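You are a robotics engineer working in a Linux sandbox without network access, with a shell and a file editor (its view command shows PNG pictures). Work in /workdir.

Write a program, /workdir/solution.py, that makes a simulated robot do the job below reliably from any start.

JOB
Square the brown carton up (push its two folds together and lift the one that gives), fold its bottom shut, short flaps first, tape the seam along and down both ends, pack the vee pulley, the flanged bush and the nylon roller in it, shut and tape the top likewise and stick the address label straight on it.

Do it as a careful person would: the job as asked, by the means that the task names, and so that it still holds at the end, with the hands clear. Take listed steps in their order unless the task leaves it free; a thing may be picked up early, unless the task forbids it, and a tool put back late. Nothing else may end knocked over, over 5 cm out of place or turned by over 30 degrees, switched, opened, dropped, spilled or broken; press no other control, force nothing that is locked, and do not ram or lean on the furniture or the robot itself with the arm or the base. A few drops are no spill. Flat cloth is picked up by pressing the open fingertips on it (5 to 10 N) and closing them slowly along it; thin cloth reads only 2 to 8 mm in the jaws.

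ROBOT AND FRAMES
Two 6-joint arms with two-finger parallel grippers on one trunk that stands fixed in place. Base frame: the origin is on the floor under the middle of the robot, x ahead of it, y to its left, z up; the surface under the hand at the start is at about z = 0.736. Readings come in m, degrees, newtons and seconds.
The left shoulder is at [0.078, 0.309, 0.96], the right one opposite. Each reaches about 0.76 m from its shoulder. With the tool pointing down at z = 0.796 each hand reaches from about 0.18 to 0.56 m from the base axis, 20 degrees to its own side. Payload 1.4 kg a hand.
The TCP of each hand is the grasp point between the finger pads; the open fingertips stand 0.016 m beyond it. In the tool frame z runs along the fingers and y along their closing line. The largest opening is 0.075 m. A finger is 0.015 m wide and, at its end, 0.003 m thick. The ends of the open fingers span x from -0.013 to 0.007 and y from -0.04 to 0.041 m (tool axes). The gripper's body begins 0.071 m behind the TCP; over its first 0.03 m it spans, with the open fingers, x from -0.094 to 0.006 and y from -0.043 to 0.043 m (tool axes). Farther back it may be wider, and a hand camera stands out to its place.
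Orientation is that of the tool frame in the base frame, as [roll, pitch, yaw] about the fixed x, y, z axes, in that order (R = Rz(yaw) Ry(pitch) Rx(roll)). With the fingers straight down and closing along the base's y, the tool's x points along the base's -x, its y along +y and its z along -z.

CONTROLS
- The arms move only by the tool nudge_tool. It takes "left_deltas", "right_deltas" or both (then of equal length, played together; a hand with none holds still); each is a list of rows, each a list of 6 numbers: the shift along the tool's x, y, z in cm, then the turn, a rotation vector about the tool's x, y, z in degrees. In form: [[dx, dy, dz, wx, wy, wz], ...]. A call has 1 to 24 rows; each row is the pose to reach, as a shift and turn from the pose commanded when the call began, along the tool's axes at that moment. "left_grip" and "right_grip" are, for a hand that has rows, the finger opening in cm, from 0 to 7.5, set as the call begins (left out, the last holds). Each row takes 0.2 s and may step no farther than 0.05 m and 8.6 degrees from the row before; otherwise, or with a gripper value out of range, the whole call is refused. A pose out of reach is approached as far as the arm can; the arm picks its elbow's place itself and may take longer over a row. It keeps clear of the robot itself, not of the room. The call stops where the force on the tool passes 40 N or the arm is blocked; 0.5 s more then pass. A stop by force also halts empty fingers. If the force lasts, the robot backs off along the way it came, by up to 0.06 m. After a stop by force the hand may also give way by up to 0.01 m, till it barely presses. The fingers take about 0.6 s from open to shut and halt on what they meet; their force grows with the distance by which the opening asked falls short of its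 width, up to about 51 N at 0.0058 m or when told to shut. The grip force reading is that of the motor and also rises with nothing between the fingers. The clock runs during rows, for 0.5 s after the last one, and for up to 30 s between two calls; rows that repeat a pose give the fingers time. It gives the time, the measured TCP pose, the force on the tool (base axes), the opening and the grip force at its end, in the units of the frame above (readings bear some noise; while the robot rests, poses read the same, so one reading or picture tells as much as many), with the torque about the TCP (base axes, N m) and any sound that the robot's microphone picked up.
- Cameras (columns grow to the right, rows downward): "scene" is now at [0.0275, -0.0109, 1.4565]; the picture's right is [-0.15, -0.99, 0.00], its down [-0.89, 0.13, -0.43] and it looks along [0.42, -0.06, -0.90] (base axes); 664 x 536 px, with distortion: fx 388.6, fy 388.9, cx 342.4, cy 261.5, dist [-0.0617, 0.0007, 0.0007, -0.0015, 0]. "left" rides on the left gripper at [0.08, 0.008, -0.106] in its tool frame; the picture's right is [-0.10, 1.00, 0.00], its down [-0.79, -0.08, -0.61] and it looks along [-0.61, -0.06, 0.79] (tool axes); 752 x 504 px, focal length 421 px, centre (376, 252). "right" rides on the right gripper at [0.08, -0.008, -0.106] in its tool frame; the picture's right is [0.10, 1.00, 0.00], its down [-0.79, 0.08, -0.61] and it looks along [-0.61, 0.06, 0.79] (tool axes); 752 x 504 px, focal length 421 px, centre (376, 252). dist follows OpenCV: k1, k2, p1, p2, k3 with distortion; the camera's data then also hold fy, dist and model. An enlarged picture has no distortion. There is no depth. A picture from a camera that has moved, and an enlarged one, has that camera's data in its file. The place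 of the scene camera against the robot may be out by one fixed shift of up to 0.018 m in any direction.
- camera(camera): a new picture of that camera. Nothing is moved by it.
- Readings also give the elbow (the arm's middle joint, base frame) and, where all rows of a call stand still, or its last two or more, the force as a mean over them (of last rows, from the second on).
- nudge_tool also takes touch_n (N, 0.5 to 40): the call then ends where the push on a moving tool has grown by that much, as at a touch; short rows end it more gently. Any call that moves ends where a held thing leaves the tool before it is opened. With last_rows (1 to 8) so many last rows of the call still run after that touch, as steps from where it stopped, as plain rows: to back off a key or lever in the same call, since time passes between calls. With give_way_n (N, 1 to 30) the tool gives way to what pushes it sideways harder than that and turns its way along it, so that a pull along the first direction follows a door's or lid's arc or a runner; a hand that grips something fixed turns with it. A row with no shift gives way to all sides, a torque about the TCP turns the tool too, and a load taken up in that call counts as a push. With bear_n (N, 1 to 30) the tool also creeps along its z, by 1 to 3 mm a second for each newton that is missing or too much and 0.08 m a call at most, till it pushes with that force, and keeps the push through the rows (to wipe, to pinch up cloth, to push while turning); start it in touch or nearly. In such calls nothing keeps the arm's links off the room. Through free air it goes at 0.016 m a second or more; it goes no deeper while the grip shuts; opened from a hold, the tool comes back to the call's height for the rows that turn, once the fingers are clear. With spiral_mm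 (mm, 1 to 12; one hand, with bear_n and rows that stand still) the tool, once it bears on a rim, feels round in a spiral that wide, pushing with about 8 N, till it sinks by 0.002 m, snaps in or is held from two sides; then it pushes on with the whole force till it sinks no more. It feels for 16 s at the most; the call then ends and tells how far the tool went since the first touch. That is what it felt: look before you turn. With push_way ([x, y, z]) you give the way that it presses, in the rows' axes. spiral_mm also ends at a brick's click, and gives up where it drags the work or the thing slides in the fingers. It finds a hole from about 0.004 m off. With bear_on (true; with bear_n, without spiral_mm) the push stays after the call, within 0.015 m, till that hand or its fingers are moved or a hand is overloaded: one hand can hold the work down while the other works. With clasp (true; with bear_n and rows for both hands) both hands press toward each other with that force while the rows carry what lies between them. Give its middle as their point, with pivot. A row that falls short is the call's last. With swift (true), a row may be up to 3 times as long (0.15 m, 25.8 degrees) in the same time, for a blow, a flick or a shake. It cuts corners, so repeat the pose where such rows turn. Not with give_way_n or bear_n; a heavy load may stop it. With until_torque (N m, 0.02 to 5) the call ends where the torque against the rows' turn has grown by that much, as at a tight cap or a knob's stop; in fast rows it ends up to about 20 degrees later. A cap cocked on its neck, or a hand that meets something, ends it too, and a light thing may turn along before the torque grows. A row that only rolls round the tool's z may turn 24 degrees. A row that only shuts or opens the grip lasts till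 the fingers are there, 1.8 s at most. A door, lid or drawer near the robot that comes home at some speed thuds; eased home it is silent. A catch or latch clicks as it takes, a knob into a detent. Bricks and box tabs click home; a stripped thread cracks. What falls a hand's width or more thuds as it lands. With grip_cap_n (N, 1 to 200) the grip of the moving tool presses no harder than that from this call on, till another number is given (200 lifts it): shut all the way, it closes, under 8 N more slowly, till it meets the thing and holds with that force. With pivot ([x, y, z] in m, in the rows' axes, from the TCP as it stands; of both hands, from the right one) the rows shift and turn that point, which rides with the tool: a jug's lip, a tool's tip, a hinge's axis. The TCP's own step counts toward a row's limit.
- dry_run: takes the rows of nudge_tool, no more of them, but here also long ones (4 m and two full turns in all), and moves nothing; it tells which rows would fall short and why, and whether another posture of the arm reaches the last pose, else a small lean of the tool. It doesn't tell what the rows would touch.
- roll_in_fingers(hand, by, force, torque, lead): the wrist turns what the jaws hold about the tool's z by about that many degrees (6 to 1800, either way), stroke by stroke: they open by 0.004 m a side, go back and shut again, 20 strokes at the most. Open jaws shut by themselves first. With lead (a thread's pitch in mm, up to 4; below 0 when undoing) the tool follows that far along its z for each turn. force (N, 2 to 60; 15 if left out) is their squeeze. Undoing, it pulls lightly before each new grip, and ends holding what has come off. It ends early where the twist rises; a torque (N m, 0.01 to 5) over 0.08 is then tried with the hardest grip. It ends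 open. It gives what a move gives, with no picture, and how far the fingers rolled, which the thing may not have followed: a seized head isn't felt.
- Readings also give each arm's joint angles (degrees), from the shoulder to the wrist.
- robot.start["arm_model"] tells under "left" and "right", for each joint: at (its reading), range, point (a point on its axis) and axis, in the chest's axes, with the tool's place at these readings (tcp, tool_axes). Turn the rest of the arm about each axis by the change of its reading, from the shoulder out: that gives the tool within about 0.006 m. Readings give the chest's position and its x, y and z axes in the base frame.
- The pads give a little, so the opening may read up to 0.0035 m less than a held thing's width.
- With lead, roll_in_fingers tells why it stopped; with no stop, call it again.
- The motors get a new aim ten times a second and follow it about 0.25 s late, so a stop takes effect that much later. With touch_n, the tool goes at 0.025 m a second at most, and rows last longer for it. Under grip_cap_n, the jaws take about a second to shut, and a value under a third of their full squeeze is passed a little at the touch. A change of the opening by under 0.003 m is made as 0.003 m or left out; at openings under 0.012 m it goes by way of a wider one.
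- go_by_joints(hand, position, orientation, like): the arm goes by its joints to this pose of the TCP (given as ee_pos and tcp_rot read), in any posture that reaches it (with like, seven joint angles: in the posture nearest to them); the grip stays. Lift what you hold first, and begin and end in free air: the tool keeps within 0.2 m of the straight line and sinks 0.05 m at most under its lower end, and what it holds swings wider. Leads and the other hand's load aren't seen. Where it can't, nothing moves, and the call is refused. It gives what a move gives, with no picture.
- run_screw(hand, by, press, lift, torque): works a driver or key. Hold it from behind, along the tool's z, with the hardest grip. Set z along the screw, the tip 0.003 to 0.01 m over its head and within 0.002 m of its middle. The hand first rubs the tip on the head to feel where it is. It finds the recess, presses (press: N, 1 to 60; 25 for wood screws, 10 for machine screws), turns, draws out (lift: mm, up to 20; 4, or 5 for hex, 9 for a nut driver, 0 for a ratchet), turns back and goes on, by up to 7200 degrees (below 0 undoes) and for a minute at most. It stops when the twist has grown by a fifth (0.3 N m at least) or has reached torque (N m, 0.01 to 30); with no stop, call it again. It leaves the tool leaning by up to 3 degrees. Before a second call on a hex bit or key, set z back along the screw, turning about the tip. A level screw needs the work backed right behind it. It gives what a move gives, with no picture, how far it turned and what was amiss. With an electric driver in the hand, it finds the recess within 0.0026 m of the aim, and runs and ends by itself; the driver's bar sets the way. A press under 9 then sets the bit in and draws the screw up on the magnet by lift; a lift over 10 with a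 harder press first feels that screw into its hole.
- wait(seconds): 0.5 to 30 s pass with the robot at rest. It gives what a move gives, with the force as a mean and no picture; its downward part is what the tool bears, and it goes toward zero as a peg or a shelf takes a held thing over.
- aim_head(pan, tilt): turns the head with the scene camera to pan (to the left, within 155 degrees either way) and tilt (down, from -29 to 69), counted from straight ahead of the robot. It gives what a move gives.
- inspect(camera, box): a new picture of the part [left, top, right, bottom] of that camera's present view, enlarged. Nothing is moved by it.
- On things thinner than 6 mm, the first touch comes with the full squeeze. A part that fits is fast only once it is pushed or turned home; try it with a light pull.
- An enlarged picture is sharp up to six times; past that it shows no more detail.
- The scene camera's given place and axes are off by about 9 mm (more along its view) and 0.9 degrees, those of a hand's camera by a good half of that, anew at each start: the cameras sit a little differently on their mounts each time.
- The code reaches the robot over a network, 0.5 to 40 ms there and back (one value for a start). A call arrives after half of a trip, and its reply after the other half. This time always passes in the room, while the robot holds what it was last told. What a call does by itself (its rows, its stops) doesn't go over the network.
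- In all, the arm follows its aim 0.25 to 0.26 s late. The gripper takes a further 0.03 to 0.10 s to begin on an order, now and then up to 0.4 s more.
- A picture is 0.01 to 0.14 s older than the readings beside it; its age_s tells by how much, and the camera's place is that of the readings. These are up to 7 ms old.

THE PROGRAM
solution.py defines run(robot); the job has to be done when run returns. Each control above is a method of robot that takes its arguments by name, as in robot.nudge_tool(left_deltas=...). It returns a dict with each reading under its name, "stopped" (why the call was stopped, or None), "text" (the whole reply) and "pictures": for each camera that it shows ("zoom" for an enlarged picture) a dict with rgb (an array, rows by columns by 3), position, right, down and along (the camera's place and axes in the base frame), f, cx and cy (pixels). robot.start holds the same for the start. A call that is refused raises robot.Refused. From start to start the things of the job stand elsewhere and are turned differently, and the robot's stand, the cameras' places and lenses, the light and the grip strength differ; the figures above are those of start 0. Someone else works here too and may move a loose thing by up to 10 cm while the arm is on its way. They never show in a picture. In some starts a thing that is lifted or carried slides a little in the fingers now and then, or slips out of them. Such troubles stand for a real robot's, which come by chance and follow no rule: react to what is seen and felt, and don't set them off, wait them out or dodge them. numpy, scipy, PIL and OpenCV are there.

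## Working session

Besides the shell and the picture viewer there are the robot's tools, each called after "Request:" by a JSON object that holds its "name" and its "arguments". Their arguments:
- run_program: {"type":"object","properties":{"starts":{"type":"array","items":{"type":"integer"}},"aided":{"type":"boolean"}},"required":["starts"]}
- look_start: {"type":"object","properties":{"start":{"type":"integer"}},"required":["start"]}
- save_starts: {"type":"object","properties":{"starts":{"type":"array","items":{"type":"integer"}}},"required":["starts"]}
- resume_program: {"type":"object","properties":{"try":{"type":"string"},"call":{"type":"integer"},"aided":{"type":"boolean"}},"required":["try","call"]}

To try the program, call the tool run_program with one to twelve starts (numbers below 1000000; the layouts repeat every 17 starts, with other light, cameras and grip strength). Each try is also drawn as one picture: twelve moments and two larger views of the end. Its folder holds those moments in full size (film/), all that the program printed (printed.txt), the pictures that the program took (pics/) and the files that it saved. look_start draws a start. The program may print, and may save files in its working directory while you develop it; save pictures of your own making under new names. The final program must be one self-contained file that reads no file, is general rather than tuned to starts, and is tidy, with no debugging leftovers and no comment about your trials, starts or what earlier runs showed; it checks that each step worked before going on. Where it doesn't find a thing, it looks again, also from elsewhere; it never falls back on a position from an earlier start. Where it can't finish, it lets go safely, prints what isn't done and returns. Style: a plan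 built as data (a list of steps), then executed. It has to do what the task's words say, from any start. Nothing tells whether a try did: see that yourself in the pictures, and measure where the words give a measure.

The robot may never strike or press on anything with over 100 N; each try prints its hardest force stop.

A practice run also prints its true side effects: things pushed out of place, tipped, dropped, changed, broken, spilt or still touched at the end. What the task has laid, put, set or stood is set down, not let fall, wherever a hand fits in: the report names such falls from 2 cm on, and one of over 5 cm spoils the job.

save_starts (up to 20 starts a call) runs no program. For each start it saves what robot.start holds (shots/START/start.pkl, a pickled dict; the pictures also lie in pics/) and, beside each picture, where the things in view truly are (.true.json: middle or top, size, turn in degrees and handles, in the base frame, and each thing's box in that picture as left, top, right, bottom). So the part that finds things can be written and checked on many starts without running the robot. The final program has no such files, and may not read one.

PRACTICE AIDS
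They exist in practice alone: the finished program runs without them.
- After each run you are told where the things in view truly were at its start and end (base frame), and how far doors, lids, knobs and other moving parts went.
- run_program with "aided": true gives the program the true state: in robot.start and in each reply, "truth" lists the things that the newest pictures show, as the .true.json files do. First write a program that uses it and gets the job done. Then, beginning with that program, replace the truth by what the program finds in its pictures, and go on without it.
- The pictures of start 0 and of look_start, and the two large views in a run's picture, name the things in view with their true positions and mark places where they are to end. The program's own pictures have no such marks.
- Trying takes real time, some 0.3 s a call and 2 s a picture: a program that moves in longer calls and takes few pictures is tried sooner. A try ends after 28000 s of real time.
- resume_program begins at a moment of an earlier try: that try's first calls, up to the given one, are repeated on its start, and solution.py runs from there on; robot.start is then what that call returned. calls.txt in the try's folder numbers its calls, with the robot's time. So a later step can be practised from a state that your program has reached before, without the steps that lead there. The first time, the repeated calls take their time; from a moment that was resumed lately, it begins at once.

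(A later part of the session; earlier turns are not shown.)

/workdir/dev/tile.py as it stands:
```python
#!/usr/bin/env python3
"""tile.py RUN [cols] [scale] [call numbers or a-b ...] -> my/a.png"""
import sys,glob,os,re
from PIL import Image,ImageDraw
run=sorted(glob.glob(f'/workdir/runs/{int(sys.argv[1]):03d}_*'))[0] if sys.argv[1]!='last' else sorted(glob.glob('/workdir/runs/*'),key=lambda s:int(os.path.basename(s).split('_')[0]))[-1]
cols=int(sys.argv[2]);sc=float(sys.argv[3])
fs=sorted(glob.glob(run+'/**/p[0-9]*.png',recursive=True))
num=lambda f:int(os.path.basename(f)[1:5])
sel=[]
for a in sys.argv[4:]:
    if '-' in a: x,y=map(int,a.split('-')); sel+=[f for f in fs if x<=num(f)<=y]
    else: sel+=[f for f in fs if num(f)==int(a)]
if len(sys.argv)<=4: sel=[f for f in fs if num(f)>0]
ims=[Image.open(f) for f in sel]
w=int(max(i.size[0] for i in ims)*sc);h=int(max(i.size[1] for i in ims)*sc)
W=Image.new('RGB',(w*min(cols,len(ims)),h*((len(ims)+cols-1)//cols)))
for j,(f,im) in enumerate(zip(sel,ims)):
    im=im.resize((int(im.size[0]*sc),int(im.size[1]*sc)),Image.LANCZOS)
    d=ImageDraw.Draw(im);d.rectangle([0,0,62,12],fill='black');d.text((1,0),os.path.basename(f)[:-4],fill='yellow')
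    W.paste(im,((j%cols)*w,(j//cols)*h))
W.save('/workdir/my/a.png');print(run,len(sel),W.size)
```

Request:
{"name": "resume_program", "arguments": {"try": "010_start6", "call": 17, "aided": true}}

```text
start 6: the program crashed; ended at 31 s after 1 calls; force stops 0; side effects: none; picture: runs/011_start6/film.png
truly, at the start (base frame, m): brown carton middle [0.444, -0.187, 0.744], turned -96.0 degrees; vee pulley middle [0.332, 0.139, 0.756], turned -128.0 degrees; brown carton inside top [0.403, -0.182, 0.82], turned -96.0 degrees; flanged bush middle [0.434, 0.184, 0.757], turned 146.0 degrees; nylon roller middle [0.451, 0.069, 0.758], turned -34.0 degrees; address label middle [0.555, 0.074, 0.817], turned -75.0 degrees; top nut middle [0.378, 0.557, 0.749], turned 94.0 degrees; brown carton left bottom flap middle [0.366, -0.148, 0.75], turned to 0.0 degrees (shut 90.0, open 0.0); brown carton front bottom flap middle [0.359, -0.178, 0.744], turned to 0.0 degrees (shut 90.0, open 0.0); die spring middle [0.485, 0.524, 0.767], turned -86.0 degrees; brown carton left wall middle [0.448, -0.157, 0.75], turned to 2.0 degrees (shut 90.0, open 0.0); brown carton back bottom flap middle [0.343, -0.327, 0.753], turned to 0.0 degrees (shut 90.0, open 0.0); brown carton back wall middle [0.429, -0.336, 0.753], turned to 178.0 degrees (shut 90.0, open 0.0); strip guide middle [0.343, 0.71, 0.747], turned -80.0 degrees; backing plate middle [0.468, 0.643, 0.752], turned -89.0 degrees; brown carton left top flap middle [0.53, -0.165, 0.75], turned to 0.0 degrees (shut 90.0, open 0.0)
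truly, at the end (base frame, m): brown carton middle [0.436, -0.103, 0.744], turned -93.0 degrees; vee pulley middle [0.332, 0.139, 0.756], turned -128.0 degrees; flanged bush middle [0.434, 0.184, 0.757], turned 146.0 degrees; nylon roller middle [0.449, 0.076, 0.758], turned -35.0 degrees; address label middle [0.554, 0.075, 0.817], turned -75.0 degrees; brown carton left wall middle [0.44, -0.032, 0.813], turned to 61.8 degrees (shut 90.0, open 0.0); brown carton right wall middle [0.429, -0.245, 0.811], turned to 61.8 degrees (shut 90.0, open 0.0); brown carton left bottom flap middle [0.357, -0.027, 0.813], turned to 0.0 degrees (shut 90.0, open 0.0); brown carton right bottom flap middle [0.347, -0.24, 0.811], turned to -0.0 degrees (shut 90.0, open 0.0); brown carton right top flap middle [0.511, -0.249, 0.811], turned to -0.0 degrees (shut 90.0, open 0.0); label feeder middle [0.586, 0.084, 0.779], turned -75.0 degrees; brown carton left top flap middle [0.522, -0.037, 0.812], turned to 1.3 degrees (shut 90.0, open 0.0); red tape gun middle [0.6, -0.523, 0.771], turned 4.0 degrees; brown carton back wall middle [0.433, -0.174, 0.88], turned to 118.2 degrees (shut 90.0, open 0.0); brown carton back bottom flap middle [0.346, -0.169, 0.88], turned to 0.0 degrees (shut 90.0, open 0.0); brown carton back top flap middle [0.519, -0.178, 0.88], turned to -1.3 degrees (shut 90.0, open 0.0)
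truly, parts that move: brown carton left bottom flap turns from 90 (shut) to 0 (open) degrees: 0 at the start, 0 to 0 on the way, 0 at the end; brown carton front bottom flap turns from 90 (shut) to 0 (open) degrees: 0 at the start, 0 to 0.5 on the way, 0.5 at the end; brown carton left wall turns from 90 (shut) to 0 (open) degrees: 2 at the start, 2 to 121.7 on the way, 61.8 at the end; brown carton back bottom flap turns from 90 (shut) to 0 (open) degrees: 0 at the start, 0 to 0 on the way, 0 at the end; brown carton back wall turns from 90 (shut) to 0 (open) degrees: 178 at the start, 58.4 to 178 on the way, 118.2 at the end; brown carton left top flap turns from 90 (shut) to 0 (open) degrees: 0 at the start, 0 to 8.1 on the way, 1.3 at the end; brown carton back top flap turns from 90 (shut) to 0 (open) degrees: 0 at the start, -2.3 to 0 on the way, -1.3 at the end; brown carton front top flap turns from 90 (shut) to 0 (open) degrees: 0 at the start, 0 to 0.3 on the way, 0.3 at the end
Traceback (most recent call last):
  File "solution.py", line 534, in run
    main(spy)
    ~~~~^^^^^
  File "solution.py", line 559, in main
    c0 = (np.array(T["brown carton left wall"]["centre"]) + T["brown carton right wall"]["centre"]) / 2
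                                                            ~^^^^^^^^^^^^^^^^^^^^^^^^^^^
KeyError: 'brown carton right wall'
```

```bash
cd /workdir; dev/tile.py last 4 0.6 20-100
```

```text
Traceback (most recent call last):
  File "/workdir/dev/tile.py", line 15, in <module>
    w=int(max(i.size[0] for i in ims)*sc);h=int(max(i.size[1] for i in ims)*sc)
          ~~~^^^^^^^^^^^^^^^^^^^^^^^^
ValueError: max() iterable argument is empty
```

View /workdir/my/a.png

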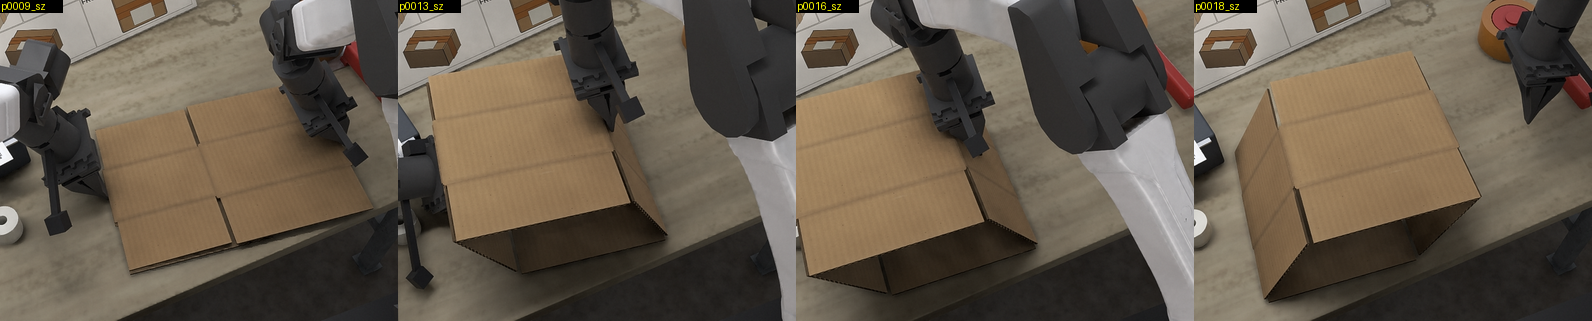

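```bash
cd /workdir && ls -la . dev runs && cat dev/mk.py && cat dev/kin.py
```

```text
.:
total 68
drwxr-xr-x  8 agent agent  4096 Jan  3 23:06 .
drwxr-xr-x 22 root  root   4096 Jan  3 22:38 ..
drwxr-xr-x  2 agent agent  4096 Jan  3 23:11 dev
drwxr-xr-x  2 agent agent  4096 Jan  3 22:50 my
drwxr-xr-x  2 agent agent  4096 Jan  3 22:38 pics
drwxr-xr-x 12 agent agent  4096 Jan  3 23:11 runs
drwxr-xr-x 19 agent agent  4096 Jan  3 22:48 shots
-rw-r--r--  1 agent agent 30184 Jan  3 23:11 solution.py
drwxr-xr-x  3 agent agent  4096 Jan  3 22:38 start0

dev:
total 92
drwxr-xr-x 2 agent agent  4096 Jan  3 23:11 .
drwxr-xr-x 8 agent agent  4096 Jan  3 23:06 ..
-rwxr-xr-x 1 agent agent  1519 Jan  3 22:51 cam.py
-rwxr-xr-x 1 agent agent  3677 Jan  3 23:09 devtools.py
-rw-r--r-- 1 agent agent  1162 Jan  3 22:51 e1.py
-rw-r--r-- 1 agent agent  1519 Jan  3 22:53 e2.py
-rw-r--r-- 1 agent agent  1123 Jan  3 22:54 e3.py
-rw-r--r-- 1 agent agent  1909 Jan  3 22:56 e4.py
-rw-r--r-- 1 agent agent  1471 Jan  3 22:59 e5.py
-rw-r--r-- 1 agent agent  1743 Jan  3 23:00 e6.py
-rw-r--r-- 1 agent agent  2566 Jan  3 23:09 e7.py
-rw-r--r-- 1 agent agent  1763 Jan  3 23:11 e8.py
-rwxr-xr-x 1 agent agent 12490 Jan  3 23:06 kin.py
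-rwxr-xr-x 1 agent agent   653 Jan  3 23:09 mk.py
-rwxr-xr-x 1 agent agent  5779 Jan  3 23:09 motion.py
-rw-r--r-- 1 agent agent  1384 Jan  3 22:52 off.py
-rw-r--r-- 1 agent agent  1012 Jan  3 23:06 t1.py
-rwxr-xr-x 1 agent agent  1200 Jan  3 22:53 tile.py
-rw-r--r-- 1 agent agent   912 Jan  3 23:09 x6.py

runs:
total 48
drwxr-xr-x 12 agent agent 4096 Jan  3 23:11 .
drwxr-xr-x  8 agent agent 4096 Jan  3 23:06 ..
drwxr-xr-x  4 agent agent 4096 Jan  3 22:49 002_start0
drwxr-xr-x  4 agent agent 4096 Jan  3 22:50 003_start0
drwxr-xr-x  4 agent agent 4096 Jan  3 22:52 004_start0
drwxr-xr-x  4 agent agent 4096 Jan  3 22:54 005_start0
drwxr-xr-x  4 agent agent 4096 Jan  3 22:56 006_start0
drwxr-xr-x  4 agent agent 4096 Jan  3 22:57 007_start0
drwxr-xr-x  4 agent agent 4096 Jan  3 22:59 008_start0
drwxr-xr-x  4 agent agent 4096 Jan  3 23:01 009_start0
drwxr-xr-x  4 agent agent 4096 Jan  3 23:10 010_start6
drwxr-xr-x  4 agent agent 4096 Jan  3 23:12 011_start6
#!/usr/bin/env python3
"""mk.py parts... [RUN:CALL]"""
import sys,pickle,glob
model=pickle.dumps(pickle.load(open('/workdir/shots/0/start.pkl','rb'))['arm_model']).hex()
src=''
for f in ['kin','motion','cam','devtools']+[a for a in sys.argv[1:] if ':' not in a]:
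    src+=open(f'/workdir/dev/{f}.py').read().replace('@@MODEL@@',model)+'\n\n'
for a in sys.argv[1:]:
    if ':' in a:
        r,c=map(int,a.split(':'))
        st=pickle.load(open(glob.glob(f'/workdir/runs/{r:03d}_*/**/states.pkl',recursive=True)[0],'rb'))
        src+=f'BASE = {c}\nSTATE = "{st[c].hex()}"\n'
open('/workdir/solution.py','w').write(src)
compile(src,'solution.py','exec')
import cv2
import numpy as np
from scipy.optimize import least_squares
from scipy.spatial.transform import Rotation as Rot

# ---------------------------------------------------------------- geometry

EX, EY, UP = np.eye(3)
EZ = UP
TIP = np.array([0.0, 0.0, 0.014])


def unit(v):
    v = np.asarray(v, float)
    return v / np.linalg.norm(v)


def cos(deg):
    return np.cos(np.radians(deg))


def sin(deg):
    return np.sin(np.radians(deg))


def heading(deg):
    return np.array([cos(deg), sin(deg), 0.0])


def azimuth(v):
    return np.degrees(np.arctan2(v[1], v[0]))


def wrap(deg, period=360):
    return (deg + period / 2) % period - period / 2


def cross(a, b):
    return a[..., [1, 2, 0]] * b[..., [2, 0, 1]] - a[..., [2, 0, 1]] * b[..., [1, 2, 0]]


def turn(axis, deg):
    """Rotation matrix about an axis."""
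    x, y, z = unit(axis)
    K = np.array([[0, -z, y], [z, 0, -x], [-y, x, 0]])
    return np.eye(3) + sin(deg) * K + (1 - cos(deg)) * K @ K


def rotvec(R):
    return Rot.from_matrix(R).as_rotvec()


def frame(z, x):
    """Axes with the third along z and the first as near to x as can be."""
    z = unit(z)
    x = unit(np.asarray(x, float) - z * np.dot(x, z))
    return np.column_stack([x, cross(z, x), z])


def blend(a, b, t):
    """The pose that lies the share t of the way from pose a to pose b."""
    return a[0] + t * (b[0] - a[0]), Rot.from_rotvec(t * rotvec(b[1] @ a[1].T)).as_matrix() @ a[1]


def apart(a, b):
    """Distance (m) and angle (degrees) between two poses."""
    return np.linalg.norm(a[0] - b[0]), np.degrees(np.arccos(np.clip((np.sum(a[1] * b[1]) - 1) / 2, -1, 1)))


class Obstacles:
    """A set of rounded boxes: (centre, axes, half sizes, radius)."""

    def __init__(self, boxes):
        self.centre, self.axes, self.half, self.radius = (np.array(part, float) for part in zip(*boxes))

    def distance(self, points):
        """For each point, the distance to the nearest box and the way away from it."""
        local = np.einsum("pbi,bij->pbj", points[:, None] - self.centre, self.axes)
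        over = np.abs(local) - self.half
        outside = np.linalg.norm(np.maximum(over, 0), axis=2)
        dist = outside + np.minimum(over.max(axis=2), 0) - self.radius
        rows, near = np.arange(len(points)), dist.argmin(axis=1)
        over, outside = over[rows, near], outside[rows, near, None]
        way = np.where(outside > 0, np.maximum(over, 0) / np.maximum(outside, 1e-9), np.eye(3)[over.argmax(axis=1)])
        return dist[rows, near], np.einsum("pij,pj->pi", self.axes[near], way * np.sign(local[rows, near]))


def box(centre, axes, half, radius=0.0):
    return centre, axes, half, radius


def ball(centre, radius):
    return centre, np.eye(3), np.zeros(3), radius


# ---------------------------------------------------------------- the arm


class Arm:
    """Kinematics and shape of one arm, from the model that the robot gives."""

    LIVE = [0, 1, 3, 4, 5, 6]
    UPRIGHT = np.array([0.0, 0, 90, 90, 90, 0])
    STIFFNESS = np.array([80.0, 80, 80, 10, 10, 10])

    def __init__(self, model, chest):
        self.at, self.range, point, axis = (np.array(model[key], float)[self.LIVE] for key in ("at", "range", "point", "axis"))
        tool = Rot.from_matrix(np.array(model["tool_axes"]).T).as_matrix()
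        self._set(np.array(model["tcp"]) + chest, tool, point + chest, np.array([unit(a) for a in axis]))
        self._set(*self.chain(self.UPRIGHT)[:4])
        self.at = self.UPRIGHT

    def _set(self, tcp, tool, point, axis):
        self.tcp, self.tool, self.point, self.axis = tcp, tool, point, axis
        self.K = np.array([[[0, -z, y], [z, 0, -x], [-y, x, 0]] for x, y, z in axis])
        self.KK = self.K @ self.K

    def chain(self, q):
        """Tool place and axes, the joints' points and axes, and how each link has turned."""
        a = np.radians(np.asarray(q) - self.at)[:, None, None]
        steps = np.eye(3) + np.sin(a) * self.K + (1 - np.cos(a)) * self.KK
        R, t = np.eye(3), np.zeros(3)
        points, axes, turns = np.empty((6, 3)), np.empty((6, 3)), np.empty((6, 3, 3))
        for i in range(6):
            points[i], axes[i] = R @ self.point[i] + t, R @ self.axis[i]
            turns[i] = R = R @ steps[i]
            t = points[i] - R @ self.point[i]
        return R @ self.tcp + t, R @ self.tool, points, axes, turns

    def fk(self, q):
        return self.chain(q)[:2]

    def jac(self, q):
        p, R, points, axes, _ = self.chain(q)
        return p, R, np.vstack([cross(axes, p - points).T, axes.T])

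    def ik(self, p, R, q, margin=1.5):
        """Joint angles near q for a tool pose, and what they miss it by (m)."""
        lo, hi = self.range[:, 0] + margin, self.range[:, 1] - margin
        q = np.clip(q, lo, hi)
        for _ in range(40):
            p0, R0, J = self.jac(q)
            e = np.r_[p - p0, 0.1 * rotvec(R @ R0.T)]
            miss = np.linalg.norm(e)
            if miss < 1e-5:
                break
            J[3:] *= 0.1
            pull = J.T @ e
            J[:, ((q <= lo) & (pull < 0)) | ((q >= hi) & (pull > 0))] = 0
            step = np.degrees(np.linalg.solve(J.T @ J + (1e-6 + 0.05 * miss ** 2) * np.eye(6), J.T @ e))
            new = np.clip(q + step * min(1, 20 / max(np.abs(step).max(), 1e-9)), lo, hi)
            if np.abs(new - q).max() < 1e-3:
                break
            q = new
        return q, miss

    def shape(self, gap, load=(), tips=True):
        """Balls that cover the arm and its load: the link of each, its place on the link, its radius."""
        finger = [(0.0, 0.002, 0.010, 0.005), (-0.004, 0.003, -0.006, 0.008)] if tips else []
        finger += [(-0.022, 0.002, -0.016, 0.009), (-0.004, 0.008, -0.028, 0.012), (-0.04, 0.006, -0.034, 0.012),
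                   (-0.006, 0.023, -0.052, 0.013), (-0.04, 0.023, -0.052, 0.013), (-0.078, 0.006, -0.056, 0.013)]
        tool = [(x, s * (gap / 2 + y), z, r) for x, y, z, r in finger for s in (1, -1)]
        tool += [(x, y, -0.072, 0.016) for x in (-0.009, -0.044, -0.079) for y in (-0.03, 0, 0.03)]
        tool += [(-0.044, 0, z, 0.033) for z in (-0.105, -0.135, -0.166)]
        tool += [(0.088, 0, -0.114, 0.019), (0.055, 0, -0.117, 0.01), (0.02, 0, -0.12, 0.01)] + list(load)
        balls = [(5, self.tcp + self.tool @ b[:3], b[3]) for b in tool]
        shoulder, elbow, wrist = self.point[1:4]
        balls += [(3, wrist + [x, 0, -0.074], 0.036) for x in (0.035, 0.07)] + [(3, wrist, 0.046)]
        balls += [(2, wrist - [x, 0, 0], 0.036) for x in (0.05, 0.1, 0.15, 0.2)]
        balls += [(1, shoulder + (elbow - shoulder) * t, 0.05) for t in (0.5, 0.75, 1.0)]
        link, place, radius = (np.array(part) for part in zip(*balls))
        return link, place - self.point[link], radius

    def cover(self, chain, shape):
        link, place, _ = shape
        return chain[2][link] + np.einsum("bij,bj->bi", chain[4][link], place)


class Goal:
    """A wish for one moment of a motion.

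    The tool's point `local` is to lie at `point`. Each entry of `along` and
    `across` is (tool vector, room vector, weight in mm a degree): the two are
    to be parallel, or square to each other. `avoid` lists boxes to keep off.
    """

    def __init__(self, point=None, along=(), across=(), avoid=(), local=TIP, weight=3.0, fixed=None):
        self.point, self.along, self.across, self.avoid = point, list(along), list(across), list(avoid)
        self.local, self.weight, self.fixed = np.asarray(local, float), weight, fixed


def oriented(R, weight):
    """Entries of Goal.along that ask for the tool axes R."""
    return [(axis, R @ axis, weight * 0.7) for axis in np.eye(3)]


class Planner:
    """Finds joint angles for a list of goals by least squares."""

    MARGIN = 0.008
    JOINT_ROOM = np.array([6, 6, 8, 7, 9, 5])

    def __init__(self, arm, shape, goals, boxes, smooth=0.03, margin=MARGIN):
        self.arm, self.shape, self.goals, self.smooth, self.margin = arm, shape, goals, smooth, margin
        self.obstacles = [Obstacles(list(boxes) + goal.avoid) for goal in goals]

    def terms(self, q, goal, obstacles):
        """Misses (mm) at one goal, and how they change with each joint (per degree)."""
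        chain = p, R, points, axes, _ = self.arm.chain(q)
        mm, misses, rows = np.radians(1000), [], []
        if goal.fixed is not None:
            return 20 * (q - goal.fixed), 20 * np.eye(6)
        if goal.point is not None:
            at = p + R @ goal.local
            misses.append(1000 * goal.weight * (at - goal.point))
            rows.append(mm * goal.weight * cross(axes, at - points).T)
        for own, way, weight in goal.along:
            misses.append(np.degrees(weight) * (R @ own - way))
            rows.append(weight * cross(axes, R @ own).T)
        for own, way, weight in goal.across:
            misses.append([np.degrees(weight) * (R @ own) @ way])
            rows.append([weight * cross(axes, R @ own) @ way])
        centres = self.arm.cover(chain, self.shape)
        dist, away = obstacles.distance(centres)
        depth = self.shape[2] + self.margin - dist
        hit = depth > 0
        if hit.any():
            moves = np.einsum("bji,bi->bj", cross(axes, centres[hit, None] - points), away[hit])
            misses.append(1500 * depth[hit])
            rows.append(-1.5 * mm * moves * (np.arange(6) <= self.shape[0][hit, None]))
        beyond = q - np.clip(q, self.arm.range[:, 0] + self.JOINT_ROOM, self.arm.range[:, 1] - self.JOINT_ROOM)
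        return np.concatenate(misses + [4 * beyond]), np.vstack(rows + [4 * np.diag(beyond != 0)])

    def system(self, Q, which):
        n = len(Q)
        D = np.kron(np.diff(np.eye(n), axis=0), np.eye(6)) * self.smooth
        H = D.T @ D
        g = H @ Q.ravel()
        cost = g @ Q.ravel()
        for i, k in enumerate(which):
            r, J = self.terms(Q[i], self.goals[k], self.obstacles[k])
            H[6 * i:6 * i + 6, 6 * i:6 * i + 6] += J.T @ J
            g[6 * i:6 * i + 6] += J.T @ r
            cost += r @ r
        return cost, H, g

    def refine(self, Q, which=None, rounds=60):
        which = range(len(Q)) if which is None else which
        Q, damping = np.array(Q, float), 0.3
        cost, H, g = self.system(Q, which)
        for _ in range(rounds):
            step = np.linalg.solve(H + damping * np.eye(len(g)), -g).reshape(Q.shape)
            trial = np.clip(Q + step, self.arm.range[:, 0] + 2, self.arm.range[:, 1] - 2)
            got = self.system(trial, which)
            if got[0] < cost:
                done = cost - got[0] < 1e-4 * cost + 1e-3 and damping < 0.01
                Q, (cost, H, g), damping = trial, got, damping / 4
                if done:
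                    break
            else:
                damping = damping * 6 + 1e-4
                if damping > 1e4:
                    break
        return Q, cost

    def solve(self, seed=None):
        """Best joint angles for all goals, from the seed or else from several postures that face the middle goal."""
        n = len(self.goals)
        if seed is None:
            first = n // 2
            facing = azimuth(self.goals[first].point - self.arm.point[0]) * self.arm.axis[0][2]
            seeds = [[facing, 20, 110, 10, 90, roll] for roll in (0, 80, -80)]
        else:
            first, seeds = 0, [seed]
        tried, best = [], None
        for q in seeds:
            Q = np.zeros((n, 6))
            Q[first] = self.refine([q], [first])[0][0]
            if any(np.abs(Q[first] - other).max() < 5 for other in tried):
                continue
            tried.append(Q[first].copy())
            for k in list(range(first + 1, n)) + list(range(first - 1, -1, -1)):
                Q[k] = self.refine([Q[k - 1 if k > first else k + 1]], [k], 15)[0][0]
            got = self.refine(Q)
            if best is None or got[1] < best[1]:
                best = got
        return best

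    def faults(self, Q):
        """The worst miss of a goal's point and the deepest reach into an obstacle (m)."""
        miss, depth = 0.0, -1.0
        for q, goal, obstacles in zip(Q, self.goals, self.obstacles):
            if goal.fixed is None:
                chain = self.arm.chain(q)
                depth = max(depth, (self.shape[2] - obstacles.distance(self.arm.cover(chain, self.shape))[0]).max())
                if goal.point is not None:
                    miss = max(miss, np.linalg.norm(chain[0] + chain[1] @ goal.local - goal.point))
        return miss, depth
```

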